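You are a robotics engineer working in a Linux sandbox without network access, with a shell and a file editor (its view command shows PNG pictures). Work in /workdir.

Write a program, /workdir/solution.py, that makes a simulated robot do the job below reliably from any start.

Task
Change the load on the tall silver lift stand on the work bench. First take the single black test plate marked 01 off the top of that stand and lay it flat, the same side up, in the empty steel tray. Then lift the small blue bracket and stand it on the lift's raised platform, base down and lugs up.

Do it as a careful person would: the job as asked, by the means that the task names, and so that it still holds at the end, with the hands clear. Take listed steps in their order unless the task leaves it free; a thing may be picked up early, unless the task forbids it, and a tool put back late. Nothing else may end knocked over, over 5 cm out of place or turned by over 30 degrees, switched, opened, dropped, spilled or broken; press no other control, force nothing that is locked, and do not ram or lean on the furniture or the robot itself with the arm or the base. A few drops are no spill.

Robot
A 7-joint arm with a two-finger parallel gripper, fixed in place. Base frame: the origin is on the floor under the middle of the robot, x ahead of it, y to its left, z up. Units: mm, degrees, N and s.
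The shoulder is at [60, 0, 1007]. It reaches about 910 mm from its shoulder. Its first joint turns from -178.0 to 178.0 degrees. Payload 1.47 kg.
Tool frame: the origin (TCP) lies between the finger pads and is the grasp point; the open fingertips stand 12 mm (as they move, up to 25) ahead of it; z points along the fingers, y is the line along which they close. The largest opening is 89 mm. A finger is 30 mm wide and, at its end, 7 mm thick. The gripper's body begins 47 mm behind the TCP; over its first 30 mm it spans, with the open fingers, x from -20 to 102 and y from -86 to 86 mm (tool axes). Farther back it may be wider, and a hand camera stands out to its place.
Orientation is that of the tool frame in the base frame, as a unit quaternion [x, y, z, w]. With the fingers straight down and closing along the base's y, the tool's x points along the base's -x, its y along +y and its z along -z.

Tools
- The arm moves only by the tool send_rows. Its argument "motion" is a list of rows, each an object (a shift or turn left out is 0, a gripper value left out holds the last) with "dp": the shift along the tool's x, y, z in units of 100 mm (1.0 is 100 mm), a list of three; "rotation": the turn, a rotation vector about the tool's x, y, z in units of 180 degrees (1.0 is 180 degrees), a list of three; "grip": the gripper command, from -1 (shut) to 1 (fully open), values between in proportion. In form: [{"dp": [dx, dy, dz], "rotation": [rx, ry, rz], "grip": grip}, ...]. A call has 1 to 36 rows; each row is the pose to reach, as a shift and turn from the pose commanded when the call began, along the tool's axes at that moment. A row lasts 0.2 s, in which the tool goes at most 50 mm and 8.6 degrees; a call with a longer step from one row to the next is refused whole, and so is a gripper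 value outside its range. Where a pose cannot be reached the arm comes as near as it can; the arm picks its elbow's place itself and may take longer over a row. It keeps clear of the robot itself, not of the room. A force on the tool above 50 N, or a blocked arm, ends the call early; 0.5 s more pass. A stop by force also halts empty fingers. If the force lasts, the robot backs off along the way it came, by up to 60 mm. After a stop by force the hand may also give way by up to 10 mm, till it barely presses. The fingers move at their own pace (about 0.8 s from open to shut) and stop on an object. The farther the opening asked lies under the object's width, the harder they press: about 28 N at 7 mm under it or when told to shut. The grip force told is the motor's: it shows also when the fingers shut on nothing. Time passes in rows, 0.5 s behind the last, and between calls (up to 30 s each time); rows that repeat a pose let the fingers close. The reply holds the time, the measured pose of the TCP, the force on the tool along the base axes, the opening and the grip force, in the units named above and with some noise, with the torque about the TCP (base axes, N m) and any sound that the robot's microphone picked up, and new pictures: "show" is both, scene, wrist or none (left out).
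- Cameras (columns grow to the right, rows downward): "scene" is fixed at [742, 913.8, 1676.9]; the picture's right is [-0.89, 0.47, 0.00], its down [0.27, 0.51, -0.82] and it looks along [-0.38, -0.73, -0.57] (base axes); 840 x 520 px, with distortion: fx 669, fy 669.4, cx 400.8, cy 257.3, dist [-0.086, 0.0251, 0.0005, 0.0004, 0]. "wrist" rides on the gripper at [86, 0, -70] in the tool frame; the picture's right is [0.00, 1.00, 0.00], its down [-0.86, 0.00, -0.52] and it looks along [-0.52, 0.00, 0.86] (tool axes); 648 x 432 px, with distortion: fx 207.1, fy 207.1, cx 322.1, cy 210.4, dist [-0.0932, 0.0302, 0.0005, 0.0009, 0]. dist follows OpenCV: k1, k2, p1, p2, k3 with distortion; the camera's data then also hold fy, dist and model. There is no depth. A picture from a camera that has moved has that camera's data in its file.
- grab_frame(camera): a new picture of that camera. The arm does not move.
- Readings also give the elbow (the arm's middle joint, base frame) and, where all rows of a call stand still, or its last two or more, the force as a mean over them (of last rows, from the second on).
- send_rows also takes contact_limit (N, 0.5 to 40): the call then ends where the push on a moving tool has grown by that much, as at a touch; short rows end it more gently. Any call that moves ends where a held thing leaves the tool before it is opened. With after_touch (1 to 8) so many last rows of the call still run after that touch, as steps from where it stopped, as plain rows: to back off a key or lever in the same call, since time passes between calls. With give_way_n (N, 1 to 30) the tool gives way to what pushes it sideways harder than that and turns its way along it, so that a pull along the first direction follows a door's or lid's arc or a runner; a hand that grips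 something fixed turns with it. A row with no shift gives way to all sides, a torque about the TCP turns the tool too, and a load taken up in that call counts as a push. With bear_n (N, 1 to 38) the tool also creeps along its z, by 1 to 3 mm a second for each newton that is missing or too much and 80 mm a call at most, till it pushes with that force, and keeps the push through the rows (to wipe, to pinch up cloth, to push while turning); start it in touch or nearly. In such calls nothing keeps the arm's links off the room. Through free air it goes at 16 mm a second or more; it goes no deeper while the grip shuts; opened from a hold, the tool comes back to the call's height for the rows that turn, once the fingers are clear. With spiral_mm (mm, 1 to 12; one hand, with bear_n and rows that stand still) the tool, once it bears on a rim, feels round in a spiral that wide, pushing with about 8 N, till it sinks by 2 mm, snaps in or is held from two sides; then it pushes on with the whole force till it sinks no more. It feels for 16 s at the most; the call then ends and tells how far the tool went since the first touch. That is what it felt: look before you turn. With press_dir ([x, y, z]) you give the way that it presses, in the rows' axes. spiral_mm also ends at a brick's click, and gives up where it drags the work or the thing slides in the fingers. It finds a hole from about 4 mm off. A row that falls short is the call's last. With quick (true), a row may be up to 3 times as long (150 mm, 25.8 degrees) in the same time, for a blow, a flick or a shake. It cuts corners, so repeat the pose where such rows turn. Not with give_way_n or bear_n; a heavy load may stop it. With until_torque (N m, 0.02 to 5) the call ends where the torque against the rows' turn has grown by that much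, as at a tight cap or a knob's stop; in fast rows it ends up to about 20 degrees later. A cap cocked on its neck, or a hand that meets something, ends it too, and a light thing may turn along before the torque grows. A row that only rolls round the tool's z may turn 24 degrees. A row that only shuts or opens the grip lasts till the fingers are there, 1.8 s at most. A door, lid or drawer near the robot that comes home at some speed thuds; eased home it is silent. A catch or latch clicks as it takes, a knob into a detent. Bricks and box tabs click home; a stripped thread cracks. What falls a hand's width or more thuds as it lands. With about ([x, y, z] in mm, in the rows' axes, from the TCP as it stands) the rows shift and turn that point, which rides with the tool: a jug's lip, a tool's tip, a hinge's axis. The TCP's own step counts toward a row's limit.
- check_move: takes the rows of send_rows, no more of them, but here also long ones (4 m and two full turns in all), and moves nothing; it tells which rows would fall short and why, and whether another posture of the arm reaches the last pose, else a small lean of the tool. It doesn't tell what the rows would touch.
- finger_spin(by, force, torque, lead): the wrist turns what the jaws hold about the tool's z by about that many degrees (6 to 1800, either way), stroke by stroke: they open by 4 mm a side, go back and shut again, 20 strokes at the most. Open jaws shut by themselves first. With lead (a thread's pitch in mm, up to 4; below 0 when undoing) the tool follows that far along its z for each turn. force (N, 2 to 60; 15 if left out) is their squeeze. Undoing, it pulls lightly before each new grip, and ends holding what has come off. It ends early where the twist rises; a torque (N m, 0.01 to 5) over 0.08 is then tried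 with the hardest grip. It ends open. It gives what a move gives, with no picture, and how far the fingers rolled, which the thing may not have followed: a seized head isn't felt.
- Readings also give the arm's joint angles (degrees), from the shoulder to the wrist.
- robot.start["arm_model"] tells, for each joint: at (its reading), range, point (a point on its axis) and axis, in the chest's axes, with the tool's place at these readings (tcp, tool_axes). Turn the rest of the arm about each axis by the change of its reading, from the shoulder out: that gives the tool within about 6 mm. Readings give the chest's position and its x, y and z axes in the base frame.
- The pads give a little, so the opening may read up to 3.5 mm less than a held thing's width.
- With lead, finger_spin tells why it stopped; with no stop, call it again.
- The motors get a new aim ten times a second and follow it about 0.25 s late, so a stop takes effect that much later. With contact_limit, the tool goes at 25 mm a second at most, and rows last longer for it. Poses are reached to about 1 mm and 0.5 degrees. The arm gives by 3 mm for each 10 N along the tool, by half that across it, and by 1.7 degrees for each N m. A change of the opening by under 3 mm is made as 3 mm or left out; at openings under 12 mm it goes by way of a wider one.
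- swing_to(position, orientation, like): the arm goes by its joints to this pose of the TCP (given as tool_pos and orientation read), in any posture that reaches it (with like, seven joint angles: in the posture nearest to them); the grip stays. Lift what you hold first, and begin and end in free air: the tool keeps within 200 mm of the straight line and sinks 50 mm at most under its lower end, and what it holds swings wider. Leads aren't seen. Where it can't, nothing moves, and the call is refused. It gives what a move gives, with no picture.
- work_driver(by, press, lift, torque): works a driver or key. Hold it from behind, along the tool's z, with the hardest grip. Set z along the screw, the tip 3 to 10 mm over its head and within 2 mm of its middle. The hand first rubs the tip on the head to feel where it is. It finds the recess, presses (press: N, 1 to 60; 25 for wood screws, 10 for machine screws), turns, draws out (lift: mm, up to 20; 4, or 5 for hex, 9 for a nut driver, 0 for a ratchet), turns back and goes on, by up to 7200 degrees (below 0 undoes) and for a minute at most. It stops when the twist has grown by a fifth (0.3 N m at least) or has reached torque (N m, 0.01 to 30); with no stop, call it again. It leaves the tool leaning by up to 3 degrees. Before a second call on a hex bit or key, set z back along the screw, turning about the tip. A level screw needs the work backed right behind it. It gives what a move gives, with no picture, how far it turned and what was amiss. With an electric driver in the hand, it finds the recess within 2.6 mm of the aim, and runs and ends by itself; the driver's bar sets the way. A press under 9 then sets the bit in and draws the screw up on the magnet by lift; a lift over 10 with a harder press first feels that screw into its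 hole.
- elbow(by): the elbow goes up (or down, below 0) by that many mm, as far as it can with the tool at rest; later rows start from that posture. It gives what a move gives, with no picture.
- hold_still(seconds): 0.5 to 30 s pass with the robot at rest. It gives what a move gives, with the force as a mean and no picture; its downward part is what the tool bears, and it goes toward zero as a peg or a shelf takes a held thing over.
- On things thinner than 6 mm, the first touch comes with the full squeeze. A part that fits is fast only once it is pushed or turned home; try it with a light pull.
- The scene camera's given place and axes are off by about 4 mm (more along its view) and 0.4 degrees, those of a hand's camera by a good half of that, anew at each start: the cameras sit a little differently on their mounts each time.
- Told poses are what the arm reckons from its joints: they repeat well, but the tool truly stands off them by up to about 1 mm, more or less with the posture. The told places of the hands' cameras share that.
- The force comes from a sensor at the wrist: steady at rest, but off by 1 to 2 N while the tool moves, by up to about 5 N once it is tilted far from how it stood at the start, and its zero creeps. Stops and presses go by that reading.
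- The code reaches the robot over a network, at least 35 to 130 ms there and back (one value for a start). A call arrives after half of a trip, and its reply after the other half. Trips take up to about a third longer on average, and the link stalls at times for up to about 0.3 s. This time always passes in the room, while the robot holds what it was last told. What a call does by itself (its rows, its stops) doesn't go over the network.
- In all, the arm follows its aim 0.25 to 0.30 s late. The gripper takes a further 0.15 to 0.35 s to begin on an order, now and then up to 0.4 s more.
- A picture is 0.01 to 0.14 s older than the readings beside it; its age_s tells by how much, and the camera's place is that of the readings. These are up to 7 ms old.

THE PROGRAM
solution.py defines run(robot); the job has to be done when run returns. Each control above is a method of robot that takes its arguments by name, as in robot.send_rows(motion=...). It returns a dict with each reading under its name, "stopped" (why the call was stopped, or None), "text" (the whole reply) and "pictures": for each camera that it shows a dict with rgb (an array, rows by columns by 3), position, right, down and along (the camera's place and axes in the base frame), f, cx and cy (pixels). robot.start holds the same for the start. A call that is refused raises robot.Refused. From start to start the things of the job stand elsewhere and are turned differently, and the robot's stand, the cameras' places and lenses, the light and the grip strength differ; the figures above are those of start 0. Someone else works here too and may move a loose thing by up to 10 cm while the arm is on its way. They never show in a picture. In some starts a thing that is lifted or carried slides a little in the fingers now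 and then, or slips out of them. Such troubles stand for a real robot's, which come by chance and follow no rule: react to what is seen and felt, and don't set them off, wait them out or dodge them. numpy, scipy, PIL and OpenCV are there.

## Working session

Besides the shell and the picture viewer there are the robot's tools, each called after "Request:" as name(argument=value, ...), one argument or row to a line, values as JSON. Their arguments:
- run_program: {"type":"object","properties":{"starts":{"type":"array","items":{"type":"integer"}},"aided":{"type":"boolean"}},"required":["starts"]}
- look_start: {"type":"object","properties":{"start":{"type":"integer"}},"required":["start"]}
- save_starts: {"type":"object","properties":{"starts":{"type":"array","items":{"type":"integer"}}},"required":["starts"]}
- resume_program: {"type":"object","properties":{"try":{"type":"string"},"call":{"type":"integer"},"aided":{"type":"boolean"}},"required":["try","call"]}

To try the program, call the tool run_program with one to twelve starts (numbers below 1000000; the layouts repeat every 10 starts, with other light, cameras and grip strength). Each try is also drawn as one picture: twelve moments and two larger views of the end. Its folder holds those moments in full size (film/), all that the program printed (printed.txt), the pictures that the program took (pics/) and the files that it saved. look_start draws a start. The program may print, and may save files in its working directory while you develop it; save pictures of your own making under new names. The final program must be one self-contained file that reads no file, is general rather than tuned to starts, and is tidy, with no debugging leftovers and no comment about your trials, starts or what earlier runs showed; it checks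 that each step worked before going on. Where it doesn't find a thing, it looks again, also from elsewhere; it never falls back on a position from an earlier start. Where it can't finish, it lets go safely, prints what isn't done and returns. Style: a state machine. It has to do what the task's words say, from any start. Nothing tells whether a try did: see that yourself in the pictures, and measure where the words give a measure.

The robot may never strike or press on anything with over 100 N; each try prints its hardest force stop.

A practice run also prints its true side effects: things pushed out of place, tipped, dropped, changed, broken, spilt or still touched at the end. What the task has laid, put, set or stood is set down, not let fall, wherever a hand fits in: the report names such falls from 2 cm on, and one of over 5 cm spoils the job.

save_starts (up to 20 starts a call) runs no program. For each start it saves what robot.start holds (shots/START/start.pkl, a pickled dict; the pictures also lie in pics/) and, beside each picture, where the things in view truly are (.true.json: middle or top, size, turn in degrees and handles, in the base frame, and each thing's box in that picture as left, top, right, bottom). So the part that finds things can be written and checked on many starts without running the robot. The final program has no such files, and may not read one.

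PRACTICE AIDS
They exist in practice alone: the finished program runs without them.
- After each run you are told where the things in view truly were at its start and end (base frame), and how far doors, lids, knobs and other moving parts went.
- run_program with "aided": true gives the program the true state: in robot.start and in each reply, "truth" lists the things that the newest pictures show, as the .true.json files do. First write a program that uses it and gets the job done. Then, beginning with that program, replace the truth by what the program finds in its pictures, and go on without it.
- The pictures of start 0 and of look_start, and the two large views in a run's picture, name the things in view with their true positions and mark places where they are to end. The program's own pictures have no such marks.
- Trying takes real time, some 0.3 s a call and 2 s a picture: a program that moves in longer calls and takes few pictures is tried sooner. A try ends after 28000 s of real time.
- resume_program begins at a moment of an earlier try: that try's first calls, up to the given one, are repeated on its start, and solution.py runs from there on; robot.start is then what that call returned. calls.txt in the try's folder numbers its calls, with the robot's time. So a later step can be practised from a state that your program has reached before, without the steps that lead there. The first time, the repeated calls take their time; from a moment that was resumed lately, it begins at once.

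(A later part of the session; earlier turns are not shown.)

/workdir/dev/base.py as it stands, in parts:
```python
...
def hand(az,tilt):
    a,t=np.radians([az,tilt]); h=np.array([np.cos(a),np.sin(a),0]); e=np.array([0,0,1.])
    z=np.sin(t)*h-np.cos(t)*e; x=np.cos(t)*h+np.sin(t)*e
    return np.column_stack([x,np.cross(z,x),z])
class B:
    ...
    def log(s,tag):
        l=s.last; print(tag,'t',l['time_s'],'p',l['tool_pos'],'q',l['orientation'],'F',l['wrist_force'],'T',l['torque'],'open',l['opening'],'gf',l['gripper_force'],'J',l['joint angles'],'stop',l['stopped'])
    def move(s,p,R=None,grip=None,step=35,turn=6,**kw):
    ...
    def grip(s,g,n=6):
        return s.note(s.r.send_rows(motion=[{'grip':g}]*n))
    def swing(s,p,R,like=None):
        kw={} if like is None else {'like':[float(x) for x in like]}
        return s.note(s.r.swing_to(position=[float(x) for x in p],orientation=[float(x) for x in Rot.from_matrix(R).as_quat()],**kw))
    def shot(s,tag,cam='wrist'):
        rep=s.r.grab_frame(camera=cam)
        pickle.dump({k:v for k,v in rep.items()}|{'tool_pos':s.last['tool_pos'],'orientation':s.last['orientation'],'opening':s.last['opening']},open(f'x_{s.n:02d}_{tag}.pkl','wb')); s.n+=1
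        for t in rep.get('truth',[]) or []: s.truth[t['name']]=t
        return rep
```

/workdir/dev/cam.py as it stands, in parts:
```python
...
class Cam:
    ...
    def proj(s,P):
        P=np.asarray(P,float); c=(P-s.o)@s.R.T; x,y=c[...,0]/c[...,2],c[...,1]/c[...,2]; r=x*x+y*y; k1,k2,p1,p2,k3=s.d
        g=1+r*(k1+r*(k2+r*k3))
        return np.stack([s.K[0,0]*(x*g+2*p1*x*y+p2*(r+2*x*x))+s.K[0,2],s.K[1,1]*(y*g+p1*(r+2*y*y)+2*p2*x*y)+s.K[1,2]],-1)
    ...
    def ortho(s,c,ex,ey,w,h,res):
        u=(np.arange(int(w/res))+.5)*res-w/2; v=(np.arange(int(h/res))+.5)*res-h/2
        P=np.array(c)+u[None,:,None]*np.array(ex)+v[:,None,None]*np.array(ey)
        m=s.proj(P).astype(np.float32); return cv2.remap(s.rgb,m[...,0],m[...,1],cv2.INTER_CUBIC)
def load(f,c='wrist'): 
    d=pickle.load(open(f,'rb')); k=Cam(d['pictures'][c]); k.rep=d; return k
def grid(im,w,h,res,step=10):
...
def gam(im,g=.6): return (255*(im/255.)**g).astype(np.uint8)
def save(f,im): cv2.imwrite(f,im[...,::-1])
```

```bash
cd /workdir; cut -c1-170 runs/004_start2/printed.txt | head -48; cat > /tmp/a.py <<'E'
import sys,glob; sys.path.insert(0,'dev')
from cam import *
D='runs/004_start2/'
fs=[glob.glob(D+f'x_*_{t}.pkl')[0] for t in ['at','closed','lift','back','platen100','platen30']]
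out=[gam(cv2.resize(load(f).rgb[150:400,160:480],None,fx=1.8,fy=1.8,interpolation=cv2.INTER_CUBIC),.7) for f in fs]
save('pics/a.png',np.vstack([np.hstack(out[:3]),np.hstack(out[3:])]))
E
python3 /tmp/a.py
```

```text
home t 3.6 p [330.4, 270.0, 1380.1] q [0.882, 0.363, 0.278, -0.114] F [1.7, 1.0, -0.4] T [-0.09, 0.18, 0.04] open 88.9 gf 0.2 J [46.3, -24.7, -0.7, 83.5, -0.8, 86.2, 0.7]
above 45 88.9 t 8.4 p [470.1, 171.0, 949.8] q [0.909, 0.165, 0.376, -0.069] F [2.1, 1.5, -0.5] T [-0.14, 0.17, -0.05] open 88.9 gf 0.1 J [14.7, -19.8, 5.1, 163.0, -13.5, 
touch t 13.5 p [470.3, 169.9, 919.4] q [0.91, 0.159, 0.378, -0.066] F [1.7, 1.0, 0.5] T [-0.11, 0.2, -0.03] open 88.9 gf 0.2 J [2.4, -13.9, 18.4, 164.6, -9.3, -16.7, 12.5
['time_s: 13.5'] stopped in row 18: the force on the tool changed by as much as was asked; the commanded pose now lies on the row's line, as far along as the tool got
hold t 14.7 p [470.4, 169.9, 919.5] q [0.91, 0.158, 0.378, -0.067] F [1.9, 0.9, 0.2] T [-0.1, 0.2, -0.02] open 88.9 gf 0.1 J [2.5, -13.9, 18.4, 164.5, -9.4, -16.7, 12.5] 
up1.5 t 15.6 p [470.2, 169.8, 920.5] q [0.91, 0.158, 0.378, -0.067] F [2.1, 1.3, -0.5] T [-0.11, 0.16, -0.05] open 88.9 gf 0.0 J [3.0, -14.2, 17.7, 164.5, -9.8, -16.5, 12
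above 45 80 t 19.0 p [470.1, 169.9, 949.6] q [0.909, 0.163, 0.378, -0.068] F [1.7, 1.2, -0.3] T [-0.12, 0.14, -0.06] open 80.0 gf 0.0 J [13.6, -19.8, 5.8, 163.2, -14.4, -
touch t 23.9 p [470.0, 169.4, 921.7] q [0.91, 0.16, 0.377, -0.066] F [1.7, 1.1, 0.6] T [-0.12, 0.15, -0.04] open 80.0 gf 0.0 J [3.4, -14.5, 16.8, 164.5, -11.3, -15.9, 13.
['time_s: 23.9'] stopped in row 17: the force on the tool changed by as much as was asked; the commanded pose now lies on the row's line, as far along as the tool got
hold t 25.1 p [470.0, 169.4, 921.7] q [0.91, 0.16, 0.377, -0.066] F [1.6, 1.1, 0.2] T [-0.12, 0.16, -0.05] open 80.0 gf 0.3 J [3.4, -14.5, 16.8, 164.5, -11.3, -15.9, 13.7
up1.5 t 25.9 p [469.7, 169.4, 922.6] q [0.91, 0.16, 0.377, -0.066] F [1.7, 1.1, -0.5] T [-0.09, 0.12, -0.04] open 80.0 gf 0.0 J [3.8, -14.8, 16.4, 164.4, -11.5, -15.6, 13
above 45 28 t 29.4 p [470.6, 170.2, 951.0] q [0.91, 0.16, 0.377, -0.066] F [2.0, 1.2, -0.6] T [-0.1, 0.16, -0.05] open 28.5 gf 0.2 J [12.9, -20.0, 6.6, 162.9, -14.9, -8.3
touch t 32.7 p [470.5, 169.7, 928.1] q [0.91, 0.16, 0.377, -0.066] F [1.6, 1.3, 0.0] T [-0.11, 0.12, -0.06] open 28.5 gf 0.1 J [5.4, -15.8, 14.3, 164.1, -13.3, -14.2, 15.
['time_s: 32.7'] stopped in row 9: the force on the tool changed by as much as was asked; the commanded pose now lies on the row's line, as far along as the tool got
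hold t 33.9 p [470.5, 169.6, 928.1] q [0.91, 0.16, 0.377, -0.066] F [1.6, 1.3, 0.1] T [-0.13, 0.16, -0.06] open 28.5 gf 0.1 J [5.4, -15.8, 14.3, 164.1, -13.4, -14.2, 15.1
up1.5 t 34.7 p [470.2, 169.8, 929.3] q [0.91, 0.16, 0.377, -0.066] F [1.6, 1.2, -0.5] T [-0.1, 0.12, -0.05] open 28.5 gf 0.1 J [5.9, -16.1, 13.7, 164.0, -13.6, -13.9, 15.
above 30 80 t 38.6 p [471.0, 169.7, 950.8] q [0.951, 0.169, 0.255, -0.046] F [1.3, 0.9, -0.4] T [-0.11, 0.14, -0.02] open 80.0 gf 0.0 J [29.1, -19.8, -7.3, 152.0, -9.8, 1
touch t 43.5 p [469.6, 169.8, 920.9] q [0.951, 0.169, 0.255, -0.046] F [0.8, 0.9, 0.5] T [-0.15, 0.14, -0.03] open 80.3 gf 0.2 J [28.0, -15.9, -6.7, 154.4, -10.9, 11.6, 1
['time_s: 43.5'] stopped in row 17: the force on the tool changed by as much as was asked; the commanded pose now lies on the row's line, as far along as the tool got
hold t 44.7 p [469.7, 169.8, 920.9] q [0.951, 0.169, 0.255, -0.046] F [1.0, 0.7, 0.0] T [-0.12, 0.13, -0.02] open 80.3 gf 0.5 J [28.0, -15.9, -6.7, 154.4, -10.9, 11.6, 10
up1.5 t 45.5 p [469.9, 169.8, 921.9] q [0.951, 0.169, 0.255, -0.046] F [1.6, 0.6, -0.5] T [-0.06, 0.17, 0.0] open 80.0 gf 0.1 J [28.1, -16.1, -6.8, 154.4, -10.7, 11.8, 10
above 15 80 t 48.9 p [469.5, 169.9, 950.3] q [0.977, 0.171, 0.126, -0.02] F [0.7, 0.6, -0.6] T [-0.08, 0.08, -0.01] open 80.0 gf 0.1 J [31.2, -13.6, -8.0, 138.7, -4.6, 40
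touch t 54.1 p [470.3, 170.6, 918.8] q [0.977, 0.17, 0.129, -0.022] F [0.4, 0.1, 0.5] T [-0.02, 0.1, 0.01] open 80.0 gf 0.1 J [31.0, -10.6, -8.2, 141.7, -4.2, 33.9, 6.1] 
['time_s: 54.1'] stopped in row 18: the force on the tool changed by as much as was asked; the commanded pose now lies on the row's line, as far along as the tool got
hold t 55.3 p [470.3, 170.7, 918.8] q [0.976, 0.171, 0.129, -0.022] F [0.5, 0.2, 0.1] T [-0.02, 0.1, 0.01] open 80.0 gf 0.6 J [31.0, -10.6, -8.2, 141.7, -4.2, 33.8, 6.1] 
up1.5 t 56.1 p [469.7, 169.9, 920.1] q [0.977, 0.17, 0.129, -0.022] F [0.7, 0.2, -0.4] T [-0.01, 0.08, 0.0] open 80.0 gf 0.0 J [31.0, -11.0, -8.2, 141.8, -4.3, 34.0, 6.2]
above 0 80 t 59.4 p [470.6, 170.6, 950.5] q [0.985, 0.173, -0.001, 0.001] F [-0.3, 0.2, 0.0] T [-0.03, -0.04, 0.01] open 80.0 gf 0.0 J [31.2, -3.6, -8.4, 123.8, -0.8, 59.
touch t 65.3 p [470.4, 170.3, 915.6] q [0.985, 0.173, -0.001, 0.001] F [-0.3, 0.1, 0.6] T [-0.01, 0.01, 0.02] open 80.3 gf 0.1 J [30.9, -1.3, -8.3, 127.2, -0.3, 54.1, 2.9
['time_s: 65.3'] stopped in row 22: the force on the tool changed by as much as was asked; the commanded pose now lies on the row's line, as far along as the tool got
hold t 66.5 p [470.4, 170.4, 915.6] q [0.985, 0.173, -0.001, 0.001] F [-0.2, 0.1, 0.4] T [-0.01, 0.02, 0.02] open 80.0 gf 0.2 J [30.9, -1.3, -8.3, 127.2, -0.3, 54.1, 2.9]
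up1.5 t 67.4 p [470.6, 170.2, 916.5] q [0.985, 0.173, -0.001, 0.001] F [0.0, 0.4, -0.1] T [-0.05, 0.01, 0.01] open 80.0 gf 0.0 J [30.9, -1.3, -8.3, 127.1, -0.4, 54.3, 3.0
home t 71.7 p [330.0, 270.8, 1380.5] q [0.882, 0.365, 0.276, -0.112] F [1.4, 1.4, -0.2] T [-0.15, 0.16, 0.0] open 88.9 gf 0.1 J [39.9, -24.4, 2.9, 82.9, 2.2, 86.7, -1.6] 
at t 77.0 p [524.9, 443.3, 1233.1] q [0.848, 0.368, 0.349, -0.153] F [2.1, 1.7, -0.4] T [-0.15, 0.19, 0.05] open 88.9 gf 0.1 J [39.5, 3.2, 3.5, 90.0, 4.2, 42.2, -6.0] sto
closed t 79.3 p [525.1, 443.0, 1233.5] q [0.848, 0.369, 0.35, -0.152] F [2.1, 1.3, -0.6] T [-0.1, 0.17, 0.07] open 80.0 gf 27.7 J [39.5, 3.2, 3.5, 90.0, 3.9, 42.2, -5.9] 
lift t 80.9 p [526.1, 442.3, 1240.7] q [0.848, 0.369, 0.35, -0.152] F [1.9, 1.3, -1.3] T [-0.07, 0.14, 0.06] open 80.0 gf 27.4 J [39.4, 3.5, 3.5, 88.4, 3.9, 43.5, -6.0] s
lift t 82.5 p [526.1, 442.3, 1240.6] q [0.848, 0.369, 0.35, -0.152] F [2.0, 1.3, -1.2] T [-0.07, 0.16, 0.07] open 80.0 gf 27.5 J [39.4, 3.4, 3.5, 88.5, 3.9, 43.4, -6.0] s
{'name': 'black test plate', 'centre': [526.0, 443.0, 1223.0], 'size': [80.0, 80.0, 5.0], 'yaw': -43.0, 'tilt': 0, 'foot_top_z': [1221.0, 1226.0]}
back t 84.5 p [484.8, 399.2, 1300.8] q [0.849, 0.369, 0.348, -0.151] F [2.1, 1.7, -0.5] T [-0.13, 0.17, 0.04] open 35.5 gf 2.3 J [38.6, -5.3, 3.3, 88.1, 4.7, 52.7, -6.3] 
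{'name': 'black test plate', 'centre': [548.0, 343.0, 933.0], 'size': [80.0, 80.0, 5.0], 'yaw': 38.0, 'tilt': 51, 'foot_top_z': [900.0, 966.0]}
mid t 87.2 p [329.6, 270.3, 1299.7] q [0.848, 0.369, 0.349, -0.151] F [1.8, 1.4, -0.5] T [-0.11, 0.16, 0.05] open 0.0 gf 21.9 J [38.5, -42.2, 2.8, 117.3, 6.7, 60.4, -6.6]
overtray t 90.1 p [326.3, 313.2, 1052.1] q [0.835, 0.396, 0.346, -0.162] F [1.8, 1.0, -1.1] T [-0.03, 0.12, 0.09] open 0.0 gf 22.0 J [44.3, -42.2, 6.3, 158.8, 12.9, 18.6,
{'name': 'black test plate', 'centre': [492.0, 318.0, 902.0], 'size': [80.0, 80.0, 5.0], 'yaw': 54.0, 'tilt': 0, 'foot_top_z': [900.0, 905.0]}
down t 94.2 p [327.1, 314.8, 931.5] q [0.833, 0.398, 0.345, -0.168] F [2.0, 1.3, 0.3] T [-0.1, 0.16, 0.09] open 0.0 gf 21.8 J [59.0, -23.3, -5.2, 169.8, 16.3, -12.2, -15.
{'name': 'black test plate', 'centre': [492.0, 318.0, 902.0], 'size': [80.0, 80.0, 5.0], 'yaw': 54.0, 'tilt': 0, 'foot_top_z': [900.0, 905.0]}
open t 96.7 p [326.4, 314.6, 931.8] q [0.833, 0.399, 0.345, -0.168] F [1.6, 1.2, -0.4] T [-0.09, 0.14, 0.07] open 88.9 gf 0.0 J [59.0, -23.5, -5.1, 169.8, 16.3, -12.1, -1
{'name': 'black test plate', 'centre': [492.0, 318.0, 902.0], 'size': [80.0, 80.0, 5.0], 'yaw': 54.0, 'tilt': 0, 'foot_top_z': [900.0, 905.0]}
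mid t 100.3 p [331.4, 270.1, 1299.0] q [0.855, 0.354, 0.35, -0.146] F [2.2, 1.5, -0.7] T [-0.1, 0.16, 0.05] open 88.9 gf 0.0 J [35.6, -42.1, 4.6, 117.2, 7.4, 60.4, -5.7] 
```

View /workdir/pics/a.png

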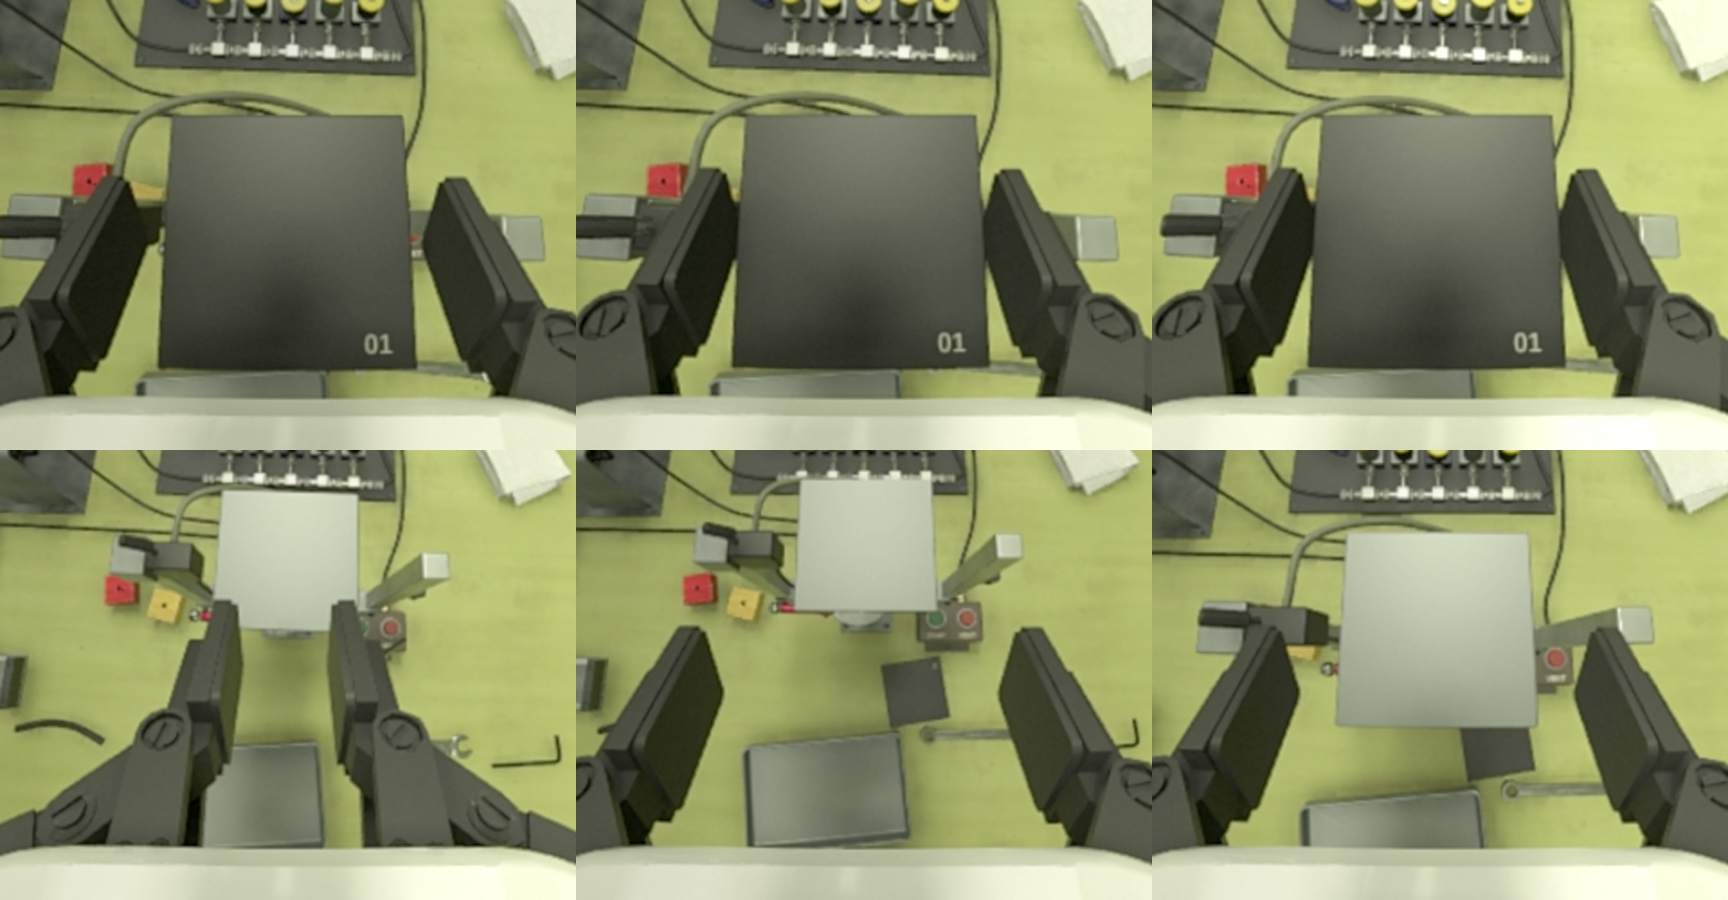

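```bash
cd /workdir; cat > /tmp/a.py <<'E'
import sys,glob; sys.path.insert(0,'dev')
from cam import *
D='runs/004_start2/'
r=np.array([1,-1,0])/2**.5; f=np.array([1,1,0])/2**.5
for t,z,yaw in (('at',1218,2),('platen30',1213,0),('platen100',1213,0)):
    c=load(glob.glob(D+f'x_*_{t}.pkl')[0]); a=np.radians(yaw); rr=r*np.cos(a)+f*np.sin(a); ff=f*np.cos(a)-r*np.sin(a)
    im=c.ortho([526,443,z],rr,-ff,100,100,.1).astype(float)
    for name,prof in (('x',im[200:300].mean(0)),('y',im[:,400:600].mean(1))):
        g=np.linalg.norm(cv2.GaussianBlur(np.gradient(prof,axis=0),(1,21),0),axis=1)
        lo=np.argmax(g[50:150])+50; hi=np.argmax(g[850:950])+850
        print(t,name,lo/10-50,hi/10-50,(hi-lo)/10)
E
python3 /tmp/a.py
cat > dev/e3.py <<'E'
def gcmd(w): return 2*w/88.9-1
def run(robot):
    b=B(robot)
    b.swing([330,270,1380],hand(45,35),[45,0,0,70,0,90,0]); b.log('home')
    P=np.array(b.truth['black test plate']['centre']); y=b.truth['black test plate']['yaw']+90
    R=hand(y,45); h=hand(y,0)[:,0]
    c=np.sqrt(.5)
    G=P+[0,0,-2.5-7+(15.4+15)*c]-h*(15.4-15)*c
    b.move(G-R[:,2]*50,R); b.move(G+[0,0,15],R);b.move(G+[0,0,14],R); b.move(G,R,step=3,contact_limit=4); b.log('at'); b.shot('at')
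    b.grip(-1,5); b.log('closed')
    b.move(G+[0,0,15],step=2); b.log('lift'); b.shot('lift'); print(b.truth['black test plate'])
    b.move(G+[0,0,15]-R[:,2]*120,step=15); b.log('back'); b.shot('back'); print(b.truth['black test plate'])
    if b.last['opening']<70: return
    for k in range(3):
        for p in ([330,270,1300],[400,200,1050]):
            b.move(p,step=25); b.log('mid')
            if b.last['opening']<70: return
        b.shot('mid'); print(b.truth['black test plate'])
E
cat dev/base.py dev/e3.py > solution.py
```

```text
at x -42.3 37.8 80.1
at y -37.9 41.2 79.1
platen30 x -40.8 35.599999999999994 76.4
platen30 y -37.9 39.5 77.4
platen100 x -41.0 35.5 76.5
platen100 y -40.9 39.099999999999994 80.0
```

Request:
run_program(
  starts=[2,1,3],
  aided=true,
)

```text
start 2: the program ran to its end; ended at 30 s after 18 calls; force stops 0; side effects: plate was dropped, not set down; picture: runs/005_start2/film.png
truly, at the start (base frame, mm): black test plate middle [526.0, 443.0, 1216.0], turned -43.0 degrees; parts tray top [327.0, 314.0, 903.0], turned 141.0 degrees; small blue bracket middle [407.0, 91.0, 919.0], turned 141.0 degrees; lift platen top top [526.0, 443.0, 1213.0], turned -45.0 degrees
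truly, at the end (base frame, mm): black test plate middle [361.0, 237.0, 926.0], turned -39.0 degrees; parts tray top [327.0, 314.0, 903.0], turned 141.0 degrees; small blue bracket middle [407.0, 91.0, 919.0], turned 141.0 degrees; lift platen top top [526.0, 443.0, 1213.0], turned -45.0 degrees; lift platen middle [526.0, 443.0, 1181.0], slid to 99.9 (shut 0.0, open 100.0); steel parts tray middle [327.0, 314.0, 911.0], turned 141.0 degrees; spanner middle [521.0, 217.0, 904.0], turned -48.0 degrees; air start button middle [575.0, 367.0, 938.0], slid to -0.0 (shut 0.0, open 3.0); air vent button middle [604.0, 338.0, 938.0], slid to -0.0 (shut 0.0, open 3.0)
truly, parts that move: lift platen slides from 0 (shut) to 100 (open) mm: 100 at the start, 99.9 to 100 on the way, 99.9 at the end; air start button slides from 0 (shut) to 3 (open) mm: -0 at the start, -0 to -0 on the way, -0 at the end; air vent button slides from 0 (shut) to 3 (open) mm: -0 at the start, -0 to -0 on the way, -0 at the end; lift lever turns from -25 (shut) to 25 (open) degrees: 25 at the start, 25 to 25 on the way, 25 at the end
home t 3.6 p [330.3, 269.9, 1380.0] q [0.881, 0.366, 0.279, -0.113] F [1.6, 1.0, -0.4] T [-0.1, 0.17, 0.04] open 88.9 gf 0.2 J [47.6, -24.7, -1.3, 83.6, -1.4, 86.2, 0.7] stop None
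at t 9.7 p [525.3, 442.2, 1227.7] q [0.848, 0.365, 0.352, -0.154] F [1.9, 1.0, -0.3] T [-0.08, 0.17, 0.09] open 88.9 gf 0.0 J [46.5, 2.7, -3.8, 91.8, 4.8, 40.5, -6.2] stop None
closed t 11.8 p [525.3, 442.2, 1227.7] q [0.848, 0.365, 0.352, -0.154] F [1.9, 1.1, -0.3] T [-0.09, 0.18, 0.09] open 80.0 gf 27.4 J [46.5, 2.7, -3.8, 91.8, 4.9, 40.5, -6.3] stop None
lift t 14.1 p [526.1, 442.9, 1242.8] q [0.848, 0.365, 0.352, -0.154] F [1.8, 1.3, -0.8] T [-0.1, 0.16, 0.06] open 80.0 gf 27.4 J [46.4, 3.4, -3.7, 88.4, 4.7, 43.2, -6.0] stop None
{'name': 'black test plate', 'centre': [527.0, 443.0, 1231.0], 'size': [80.0, 80.0, 5.0], 'yaw': -43.0, 'tilt': 0, 'foot_top_z': [1229.0, 1234.0]}
back t 16.6 p [468.0, 380.7, 1327.8] q [0.848, 0.365, 0.352, -0.154] F [2.0, 1.3, -0.7] T [-0.12, 0.19, 0.06] open 80.0 gf 27.9 J [45.5, -8.4, -3.3, 87.0, 3.6, 56.4, -5.3] stop None
{'name': 'black test plate', 'centre': [468.0, 381.0, 1316.0], 'size': [80.0, 80.0, 5.0], 'yaw': -43.0, 'tilt': 0, 'foot_top_z': [1314.0, 1319.0]}
mid t 19.1 p [330.9, 270.0, 1301.0] q [0.847, 0.366, 0.352, -0.155] F [2.0, 1.3, -0.6] T [-0.14, 0.19, 0.07] open 80.0 gf 27.4 J [44.1, -42.2, -0.2, 117.5, 2.4, 59.5, -3.1] stop None
mid t 22.0 p [399.7, 198.2, 1050.0] q [0.847, 0.367, 0.352, -0.155] F [1.8, 1.3, -0.8] T [-0.1, 0.17, 0.06] open 80.0 gf 28.0 J [45.1, -48.0, -19.5, 160.2, 1.1, 22.9, -21.5] stop None
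{'name': 'black test plate', 'centre': [400.0, 199.0, 1034.0], 'size': [80.0, 80.0, 5.0], 'yaw': -43.0, 'tilt': 2, 'foot_top_z': [1030.0, 1038.0]}
mid t 24.9 p [330.4, 271.8, 1299.7] q [0.848, 0.366, 0.351, -0.154] F [2.3, 1.2, -1.0] T [-0.07, 0.2, 0.09] open 80.0 gf 28.1 J [44.4, -42.0, -0.2, 117.6, 2.1, 59.4, -2.8] stop None
mid t 27.8 p [400.6, 199.2, 1050.2] q [0.848, 0.366, 0.352, -0.154] F [1.8, 0.9, -0.7] T [-0.07, 0.16, 0.08] open 80.0 gf 27.6 J [45.4, -47.7, -19.6, 160.1, 0.8, 22.7, -21.2] stop None
{'name': 'black test plate', 'centre': [401.0, 200.0, 1030.0], 'size': [80.0, 80.0, 5.0], 'yaw': -43.0, 'tilt': 2, 'foot_top_z': [1026.0, 1033.0]}
mid t 30.2 p [342.3, 257.2, 1254.7] q [0.848, 0.366, 0.352, -0.153] F [1.9, 1.1, -0.9] T [-0.06, 0.14, 0.07] open 56.9 gf 2.3 J [44.9, -45.9, -2.8, 127.5, 1.7, 53.4, -5.0] stop stopped in row 10: the held thing left the tool; the commanded pose is now the measured one

start 1: the program ran to its end; ended at 16 s after 11 calls; force stops 0; side effects: plate was dropped, not set down; picture: runs/005_start1/film.png
truly, at the start (base frame, mm): black test plate middle [561.0, 408.0, 1216.0], turned -43.0 degrees; parts tray top [214.0, 302.0, 903.0], turned 30.0 degrees; small blue bracket middle [332.0, 133.0, 919.0], turned 26.0 degrees; lift platen top top [561.0, 408.0, 1213.0], turned -45.0 degrees; lift platen middle [561.0, 408.0, 1181.0], slid to 100.0 (shut 0.0, open 100.0)
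truly, at the end (base frame, mm): black test plate middle [543.0, 281.0, 904.0], turned -36.0 degrees; parts tray top [214.0, 302.0, 903.0], turned 30.0 degrees; small blue bracket middle [332.0, 133.0, 919.0], turned 26.0 degrees; lift platen top top [561.0, 408.0, 1213.0], turned -45.0 degrees; lift platen middle [561.0, 408.0, 1181.0], slid to 99.7 (shut 0.0, open 100.0); air start button middle [611.0, 331.0, 938.0], slid to -0.0 (shut 0.0, open 3.0); air vent button middle [639.0, 303.0, 938.0], slid to -0.0 (shut 0.0, open 3.0); spanner middle [482.0, 256.0, 904.0], turned -48.0 degrees
truly, parts that move: lift platen slides from 0 (shut) to 100 (open) mm: 100 at the start, 99.7 to 100 on the way, 99.7 at the end; air start button slides from 0 (shut) to 3 (open) mm: -0 at the start, -0 to -0 on the way, -0 at the end; air vent button slides from 0 (shut) to 3 (open) mm: -0 at the start, -0 to -0 on the way, -0 at the end; lift lever turns from -25 (shut) to 25 (open) degrees: 25 at the start, 25 to 25 on the way, 25 at the end
home t 3.5 p [330.2, 270.3, 1380.1] q [0.882, 0.363, 0.278, -0.115] F [0.0, -0.8, 0.1] T [0.09, 0.01, 0.05] open 88.8 gf 0.1 J [45.4, -24.7, -0.2, 83.6, -0.2, 86.1, 0.4] stop None
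at t 9.4 p [560.6, 408.1, 1227.8] q [0.847, 0.367, 0.351, -0.155] F [0.3, -1.0, 0.2] T [0.07, 0.02, 0.06] open 88.8 gf 0.1 J [43.7, 3.8, -6.5, 90.1, 11.0, 42.0, -14.7] stop None
closed t 11.5 p [560.7, 407.8, 1228.0] q [0.848, 0.367, 0.351, -0.155] F [0.3, -0.9, 0.0] T [0.08, 0.01, 0.04] open 79.9 gf 27.4 J [43.7, 3.8, -6.5, 90.0, 11.1, 42.0, -14.7] stop None
lift t 13.7 p [560.5, 408.0, 1242.9] q [0.848, 0.367, 0.351, -0.155] F [0.1, -0.5, -0.6] T [0.06, 0.0, 0.04] open 79.9 gf 27.7 J [43.5, 4.4, -6.5, 86.8, 10.7, 44.6, -14.1] stop None
{'name': 'black test plate', 'centre': [561.0, 408.0, 1231.0], 'size': [80.0, 80.0, 5.0], 'yaw': -43.0, 'tilt': 0, 'foot_top_z': [1228.0, 1234.0]}
back t 16.1 p [516.4, 359.3, 1309.1] q [0.848, 0.367, 0.351, -0.153] F [0.1, -0.6, -0.2] T [0.05, 0.02, 0.04] open 31.2 gf 2.2 J [42.5, -4.9, -6.5, 86.3, 9.0, 54.5, -13.2] stop stopped in row 8: the held thing left the tool; the commanded pose is now the measured one
{'name': 'black test plate', 'centre': [543.0, 281.0, 904.0], 'size': [80.0, 80.0, 5.0], 'yaw': -36.0, 'tilt': 2, 'foot_top_z': [900.0, 908.0]}

start 3: the program ran to its end; ended at 34 s after 20 calls; force stops 0; side effects: plate is still touched; picture: runs/005_start3/film.png
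truly, at the start (base frame, mm): black test plate middle [491.0, 478.0, 1216.0], turned -43.0 degrees; parts tray top [254.0, 459.0, 903.0], turned 58.0 degrees; small blue bracket middle [394.0, 180.0, 919.0], turned 42.0 degrees; lift platen top top [491.0, 478.0, 1213.0], turned -45.0 degrees
truly, at the end (base frame, mm): black test plate middle [401.0, 200.0, 1037.0], turned -43.0 degrees; parts tray top [254.0, 459.0, 903.0], turned 58.0 degrees; small blue bracket middle [394.0, 180.0, 919.0], turned 42.0 degrees; lift platen top top [491.0, 478.0, 1213.0], turned -45.0 degrees; spanner middle [451.0, 287.0, 904.0], turned -48.0 degrees; hex key middle [557.0, 167.0, 902.0], turned -42.0 degrees; air vent button middle [568.0, 374.0, 938.0], slid to -0.0 (shut 0.0, open 3.0); air start button middle [540.0, 402.0, 938.0], slid to -0.0 (shut 0.0, open 3.0); lift platen middle [491.0, 478.0, 1181.0], slid to 99.9 (shut 0.0, open 100.0); steel parts tray middle [254.0, 459.0, 911.0], turned 58.0 degrees
truly, parts that move: lift platen slides from 0 (shut) to 100 (open) mm: 100 at the start, 99.9 to 100 on the way, 99.9 at the end; air start button slides from 0 (shut) to 3 (open) mm: -0 at the start, -0 to -0 on the way, -0 at the end; lift lever turns from -25 (shut) to 25 (open) degrees: 25 at the start, 25 to 25 on the way, 25 at the end; air vent button slides from 0 (shut) to 3 (open) mm: -0 at the start, -0 to -0 on the way, -0 at the end
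, 0.1] T [0.02, 0.01, -0.07] open 88.9 gf 0.0 J [45.0, 3.2, 3.3, 90.8, -1.7, 41.2, 2.2] stop None
closed t 12.1 p [490.9, 478.1, 1228.4] q [0.848, 0.368, 0.349, -0.152] F [-0.3, -0.2, -0.1] T [0.05, 0.0, -0.05] open 80.1 gf 27.9 J [45.0, 3.2, 3.3, 90.8, -1.7, 41.3, 2.2] stop None
lift t 14.3 p [490.9, 478.2, 1242.8] q [0.849, 0.368, 0.349, -0.152] F [-0.4, -0.3, -0.6] T [0.07, -0.01, -0.05] open 80.1 gf 27.2 J [45.0, 3.7, 3.4, 87.7, -1.7, 43.8, 2.2] stop None
{'name': 'black test plate', 'centre': [491.0, 478.0, 1230.0], 'size': [80.0, 80.0, 5.0], 'yaw': -43.0, 'tilt': 0, 'foot_top_z': [1228.0, 1233.0]}
back t 16.8 p [433.1, 415.3, 1327.1] q [0.849, 0.367, 0.349, -0.151] F [0.0, -0.1, -0.7] T [0.05, 0.04, -0.03] open 80.1 gf 27.6 J [44.3, -8.1, 3.6, 86.5, -0.4, 56.8, 1.4] stop None
{'name': 'black test plate', 'centre': [433.0, 416.0, 1315.0], 'size': [80.0, 80.0, 5.0], 'yaw': -43.0, 'tilt': 0, 'foot_top_z': [1312.0, 1317.0]}
mid t 19.1 p [329.7, 269.2, 1300.4] q [0.849, 0.367, 0.349, -0.152] F [-0.1, 0.0, -0.6] T [0.03, 0.02, -0.05] open 80.1 gf 27.6 J [45.8, -42.1, -1.0, 117.3, 1.0, 60.1, -2.2] stop None
mid t 21.9 p [400.1, 200.8, 1050.6] q [0.849, 0.367, 0.349, -0.152] F [-0.6, 0.0, -0.7] T [0.05, -0.03, -0.08] open 80.1 gf 27.7 J [45.9, -47.6, -19.8, 159.7, -0.6, 23.1, -19.8] stop None
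{'name': 'black test plate', 'centre': [400.0, 201.0, 1038.0], 'size': [80.0, 80.0, 5.0], 'yaw': -43.0, 'tilt': 0, 'foot_top_z': [1036.0, 1041.0]}
mid t 24.9 p [330.5, 270.0, 1299.7] q [0.849, 0.368, 0.349, -0.152] F [-0.4, -0.1, -0.8] T [0.06, -0.03, -0.07] open 80.1 gf 28.0 J [45.6, -42.0, -0.9, 117.3, 1.1, 60.1, -2.3] stop None
mid t 27.7 p [399.2, 199.6, 1049.9] q [0.849, 0.367, 0.349, -0.153] F [0.0, -0.3, -0.8] T [0.08, 0.04, -0.02] open 80.1 gf 27.7 J [45.8, -47.9, -19.9, 160.0, -0.7, 23.2, -20.0] stop None
{'name': 'black test plate', 'centre': [399.0, 199.0, 1037.0], 'size': [80.0, 80.0, 5.0], 'yaw': -43.0, 'tilt': 0, 'foot_top_z': [1035.0, 1040.0]}
mid t 30.6 p [329.8, 271.5, 1299.5] q [0.849, 0.367, 0.349, -0.152] F [-0.2, -0.1, -0.6] T [0.05, 0.02, -0.04] open 80.1 gf 28.0 J [45.6, -41.9, -0.8, 117.3, 1.1, 59.9, -2.2] stop None
mid t 33.4 p [400.8, 199.4, 1049.9] q [0.848, 0.367, 0.349, -0.152] F [-0.4, -0.3, -0.7] T [0.06, -0.01, -0.04] open 80.1 gf 27.9 J [45.9, -47.6, -20.1, 159.8, -0.6, 23.1, -20.1] stop None
{'name': 'black test plate', 'centre': [401.0, 200.0, 1037.0], 'size': [80.0, 80.0, 5.0], 'yaw': -43.0, 'tilt': 0, 'foot_top_z': [1035.0, 1040.0]}
```

```bash
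cd /workdir; cat > dev/e4.py <<'E'
def run(robot):
    b=B(robot)
    cam=robot.start['pictures']['scene']; o=np.array(cam['position'])
    p=np.array([520,60,1300.]); az=np.degrees(np.arctan2(*(o-p)[1::-1])); 
    b.swing([400,100,1340],hand(az+90,0),[20,0,0,70,0,90,-60]); b.log('h')
    def rows(L):
        return [{'dp':list(b.R.T@(np.array(q)-b.p)/100),'rotation':list(Rot.from_matrix(b.R.T@R).as_rotvec()/np.pi)} for q,R in L]
    for L in ([([400,200,1100],hand(45,45)),([245,234,1000],hand(40,45)),([245,234,930],hand(40,45)),([400,200,1100],hand(45,45))],[([400,200,1100],hand(45,45))],[([597,514,1300],hand(45,20))]):
        r=robot.check_move(motion=rows(L)); print({k:v for k,v in r.items() if k!='pictures'})
    try: b.swing([200,200,930],hand(45,45))
    except robot.Refused as e: print('refused',e)
    p=o+np.array(cam['along'])*520+[0,0,-20]; print(p)
    v=np.array(cam['along']); r=np.array(cam['right']); d=np.array(cam['down'])
    b.move(p+d*80,np.column_stack([r,np.cross(d,r),d])); b.log('side'); b.shot('side','scene')
    b.move(p+d*80,np.column_stack([v,np.cross(d,v),d])); b.log('back'); b.shot('back','scene')
    b.grip(-.35); b.shot('back28','scene')
E
cat dev/base.py dev/e4.py > solution.py
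```

```text
(no output)
```

Request:
run_program(
  starts=[1],
)

```text
start 1: the program ran to its end; ended at 14 s after 11 calls; force stops 0; side effects: none; picture: runs/006_start1/film.png
truly, at the start (base frame, mm): black test plate middle [561.0, 408.0, 1216.0], turned -43.0 degrees; parts tray top [214.0, 302.0, 903.0], turned 30.0 degrees; small blue bracket middle [332.0, 133.0, 919.0], turned 26.0 degrees; lift platen top top [561.0, 408.0, 1213.0], turned -45.0 degrees; lift platen middle [561.0, 408.0, 1181.0], slid to 100.0 (shut 0.0, open 100.0)
truly, at the end (base frame, mm): black test plate middle [561.0, 408.0, 1216.0], turned -43.0 degrees; parts tray top [214.0, 302.0, 903.0], turned 30.0 degrees; small blue bracket middle [332.0, 133.0, 919.0], turned 26.0 degrees; lift platen top top [561.0, 408.0, 1213.0], turned -45.0 degrees; lift platen middle [561.0, 408.0, 1181.0], slid to 100.0 (shut 0.0, open 100.0); hex key middle [588.0, 136.0, 902.0], turned -42.0 degrees; spanner middle [482.0, 256.0, 904.0], turned -48.0 degrees; air vent button middle [639.0, 303.0, 938.0], slid to -0.0 (shut 0.0, open 3.0); air start button middle [611.0, 331.0, 938.0], slid to -0.0 (shut 0.0, open 3.0); steel parts tray middle [214.0, 302.0, 911.0], turned 30.0 degrees
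truly, parts that move: lift platen slides from 0 (shut) to 100 (open) mm: 100 at the start, 100 to 100 on the way, 100 at the end; air start button slides from 0 (shut) to 3 (open) mm: -0 at the start, -0 to -0 on the way, -0 at the end; air vent button slides from 0 (shut) to 3 (open) mm: -0 at the start, -0 to -0 on the way, -0 at the end
h t 2.7 p [400.5, 99.9, 1340.7] q [0.868, 0.496, 0.0, 0.0] F [0.1, 0.0, 0.0] T [0.0, 0.02, 0.0] open 88.8 gf 0.1 J [15.9, 7.7, 0.6, 37.3, -0.1, 135.0, -43.1] stop None
{'stopped': None, 'text': 'would fall short: row 3 (row 3: joint 4 at its end (1 is at the shoulder); short by 20.0 mm and 0.0 degrees; another posture of the arm reaches the last pose)', 'would fall short': 'row 3 (row 3: joint 4 at its end (1 is at the shoulder); short by 20.0 mm and 0.0 degrees; another posture of the arm reaches the last pose)'}
{'stopped': None, 'text': 'every row is in reach', 'every row is in reach': ''}
{'stopped': None, 'text': 'would fall short: row 1 (row 1: the arm is stretched; short by 403.0 mm and 22.0 degrees; no clear posture reaches the last pose from here)', 'would fall short': 'row 1 (row 1: the arm is stretched; short by 403.0 mm and 22.0 degrees; no clear posture reaches the last pose from here)'}
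[ 533.7  114.4 1358.6]
side t 10.1 p [470.6, 116.2, 1193.7] q [0.873, 0.409, 0.204, 0.167] F [0.3, 0.4, -0.8] T [-0.07, -0.04, -0.03] open 88.8 gf 0.1 J [142.2, -29.6, -76.3, 80.8, 120.8, -94.8, -175.6] stop None
back t 11.0 p [470.4, 115.8, 1192.6] q [0.873, 0.409, 0.205, 0.169] F [-0.4, 0.4, -0.8] T [-0.08, -0.11, -0.02] open 88.8 gf 0.1 J [141.8, -29.6, -75.9, 81.4, 120.8, -94.5, -175.3] stop None
```

```bash
cd /workdir; cat > /tmp/a.py <<'E'
import sys,glob; sys.path.insert(0,'dev')
from cam import *
from scipy.spatial.transform import Rotation as Rot
out=[]
for i,ax in ((5,0),(13,0),(1,1),(2,1)):
    c=load(f'shots/{i}/start.pkl','scene'); R=Rot.from_quat(c.rep['orientation']).as_matrix(); p=np.array(c.rep['tool_pos'])
    print(i,(c.o-p)@R)
    out.append(grid(gam(c.ortho(p-R[:,2]*100,R[:,ax],R[:,2],280,300,.6),.7),280,300,.6,20))
save('pics/a.png',np.hstack(out))
E
python3 /tmp/a.py
```

```text
5 [-216.84474731 -691.05525269 -277.15268949]
13 [-442.9 -289.5 -239.8]
1 [-546.90830549 -372.6        -346.39450831]
2 [-508.35078385 -397.4        -274.88384922]
```

View /workdir/pics/a.png

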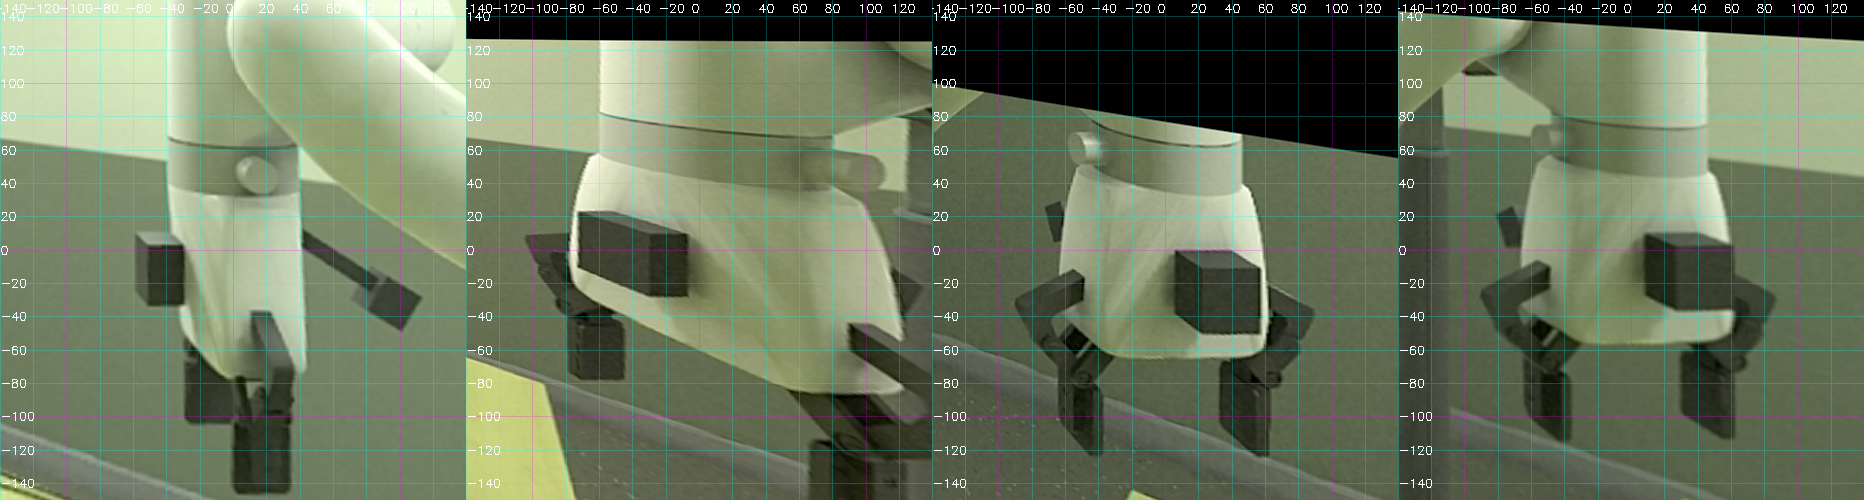

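```bash
cd /workdir; cat > /tmp/a.py <<'E'
import sys,glob,json; sys.path.insert(0,'dev')
from cam import *
np.set_printoptions(precision=2,suppress=True,linewidth=170)
def chroma(c): c=c.astype(float); m=(c[0]+c[1])/2+8; return np.array([(m-8-c[2])/m,(c[1]-c[0])/m,m-8])
for i in range(0,20):
  for cam in ('scene','wrist'):
    c=load(f'shots/{i}/start.pkl',cam); T={t['name']:t for t in json.load(open(f'shots/{i}/pics/000_{cam}.true.json'))['things']}
    def at(p):
        u,v=c.proj(p).round().astype(int)
        if not(2<u<c.rgb.shape[1]-2 and 2<v<c.rgb.shape[0]-2): return np.zeros(3)
        return chroma(np.median(c.rgb[v-1:v+2,u-1:u+2].reshape(-1,3),0))
    try:
        k=np.array(T['small blue bracket']['centre'])
        if i%3==0 or cam=='wrist': print(i,cam[0],'bench',at(k+[50,50,-19]),'tray',at(T['parts tray']['top']),'plate',at(T['black test plate']['centre']),'brk',at(k))
    except KeyError as e: print(i,cam,'no',e)
D='runs/003_start5/'
out=[]
for f,z in (('x_09_br2',906),('x_09_br2',923),('x_10_br3',938)):
    a=np.radians(-17); ex=np.array([np.cos(a),np.sin(a),0]); ey=np.cross([0,0,1],ex)
    out.append(grid(gam(load(D+f+'.pkl').ortho([532,77,z],ex,-ey,90,60,.2)),90,60,.2,5))
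out.append(grid(gam(load(D+'x_11_br4.pkl').ortho(np.array([532,77,920])+ey*14,ex,np.array([0,0,-1]),90,60,.2)),90,60,.2,5))
save('pics/a.png',np.hstack(out))
E
python3 /tmp/a.py
```

```text
0 s bench [  0.51   0.06 163.  ] tray [  0.16   0.04 165.5 ] plate [ 0.17  0.05 70.  ] brk [-0.64  0.29 30.5 ]
0 w bench [  0.48   0.07 150.5 ] tray [  0.14   0.06 147.  ] plate [  0.16   0.04 130.5 ] brk [-1.9   0.37 16.5 ]
1 w bench [  0.48   0.09 162.  ] tray [  0.14   0.1  145.5 ] plate [ 0.43  0.11 29.  ] brk [-1.67  0.38 41.5 ]
2 w bench [  0.46   0.05 158.  ] tray [  0.14   0.05 180.5 ] plate [  0.16   0.03 151.  ] brk [-3.    0.42 16.  ]
3 s bench [  0.51   0.08 176.  ] tray [  0.18   0.1  135.  ] plate [ 0.21  0.06 55.  ] brk [-4.16  0.32  1.5 ]
3 w bench [  0.45   0.06 172.  ] tray [  0.17   0.06 160.  ] plate [  0.2    0.05 114.  ] brk [ -0.49   0.16 158.  ]
4 w bench [  0.49   0.06 173.5 ] tray [  0.14   0.05 152.  ] plate [ 0.19  0.04 75.5 ] brk [ 0.25  0.08 40.  ]
5 w bench [  0.49   0.05 178.5 ] tray [  0.14   0.05 186.  ] plate [ 0.28  0.09 25.5 ] brk [-1.55  0.32 23.  ]
6 s bench [  0.49   0.09 167.5 ] tray [  0.14   0.09 144.  ] plate [ 0.16  0.06 87.  ] brk [-1.66  0.24 46.5 ]
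6 w bench [  0.48   0.07 175.5 ] tray [  0.14   0.06 212.  ] plate [ 0.19  0.04 82.  ] brk [-1.59  0.27 68.5 ]
7 w bench [  0.49   0.07 154.5 ] tray [  0.12   0.06 165.5 ] plate [  0.16   0.05 101.5 ] brk [-3.65  0.59 10.5 ]
8 w bench [  0.48   0.09 164.  ] tray [  0.14   0.09 186.5 ] plate [  0.25   0.08 115.  ] brk [-1.62  0.34 24.5 ]
9 s bench [  0.53  -0.01 192.  ] tray [  0.23  -0.02 155.5 ] plate [ 0.25 -0.05 97.5 ] brk [-2.21  0.21 31.  ]
9 w bench [  0.42   0.12 192.5 ] tray [  0.1    0.12 165.5 ] plate [  0.13   0.09 151.  ] brk [-3.27  0.45 25.5 ]
10 w bench [  0.48   0.08 152.5 ] tray [  0.12   0.08 181.5 ] plate [  0.23   0.09 118.5 ] brk [-1.29  0.35 23.5 ]
11 w bench [  0.51   0.07 158.5 ] tray [  0.18   0.07 125.5 ] plate [  0.3    0.07 115.5 ] brk [-1.1   0.25 40.  ]
12 s bench [  0.49   0.06 142.5 ] tray [  0.15   0.06 128.  ] plate [ 0.17  0.03 57.  ] brk [-4.64  0.55 14.  ]
12 w bench [  0.49   0.06 177.  ] tray [  0.16   0.07 188.5 ] plate [  0.19   0.04 135.  ] brk [-1.27  0.24 61.5 ]
13 w bench [  0.42   0.05 175.  ] tray [  0.13   0.07 174.5 ] plate [  0.15   0.04 124.5 ] brk [ -0.48   0.14 164.  ]
14 w bench [  0.46   0.1  192.5 ] tray [  0.09   0.09 189.  ] plate [  0.12   0.08 138.5 ] brk [-1.74  0.3  54.5 ]
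15 s bench [  0.46   0.13 144.  ] tray [ 0.12  0.13 97.  ] plate [ 0.14  0.12 43.  ] brk [-0.87  0.28 38.5 ]
15 w bench [  0.45   0.1  163.5 ] tray [  0.13   0.09 154.5 ] plate [  0.14   0.08 134.  ] brk [-2.68  0.4  17.  ]
16 w bench [  0.43   0.18 168.5 ] tray [  0.04   0.17 203.  ] plate [  0.13   0.17 142.  ] brk [-2.84  0.48 35.5 ]
17 w bench [  0.46   0.1  158.  ] tray [  0.07   0.09 169.  ] plate [  0.1    0.07 123.5 ] brk [-3.43  0.57  6.  ]
18 s bench [  0.47   0.14 140.5 ] tray [  0.11   0.15 114.  ] plate [ 0.13  0.11 45.  ] brk [-2.09  0.45 14.  ]
18 w bench [  0.46   0.07 162.  ] tray [  0.17   0.06 147.5 ] plate [  0.19   0.04 129.5 ] brk [-1.85  0.31 44.  ]
19 w bench [  0.47   0.07 201.5 ] tray [  0.12   0.06 222.5 ] plate [ 0.26  0.05 30.  ] brk [-2.19  0.44 19.  ]
```

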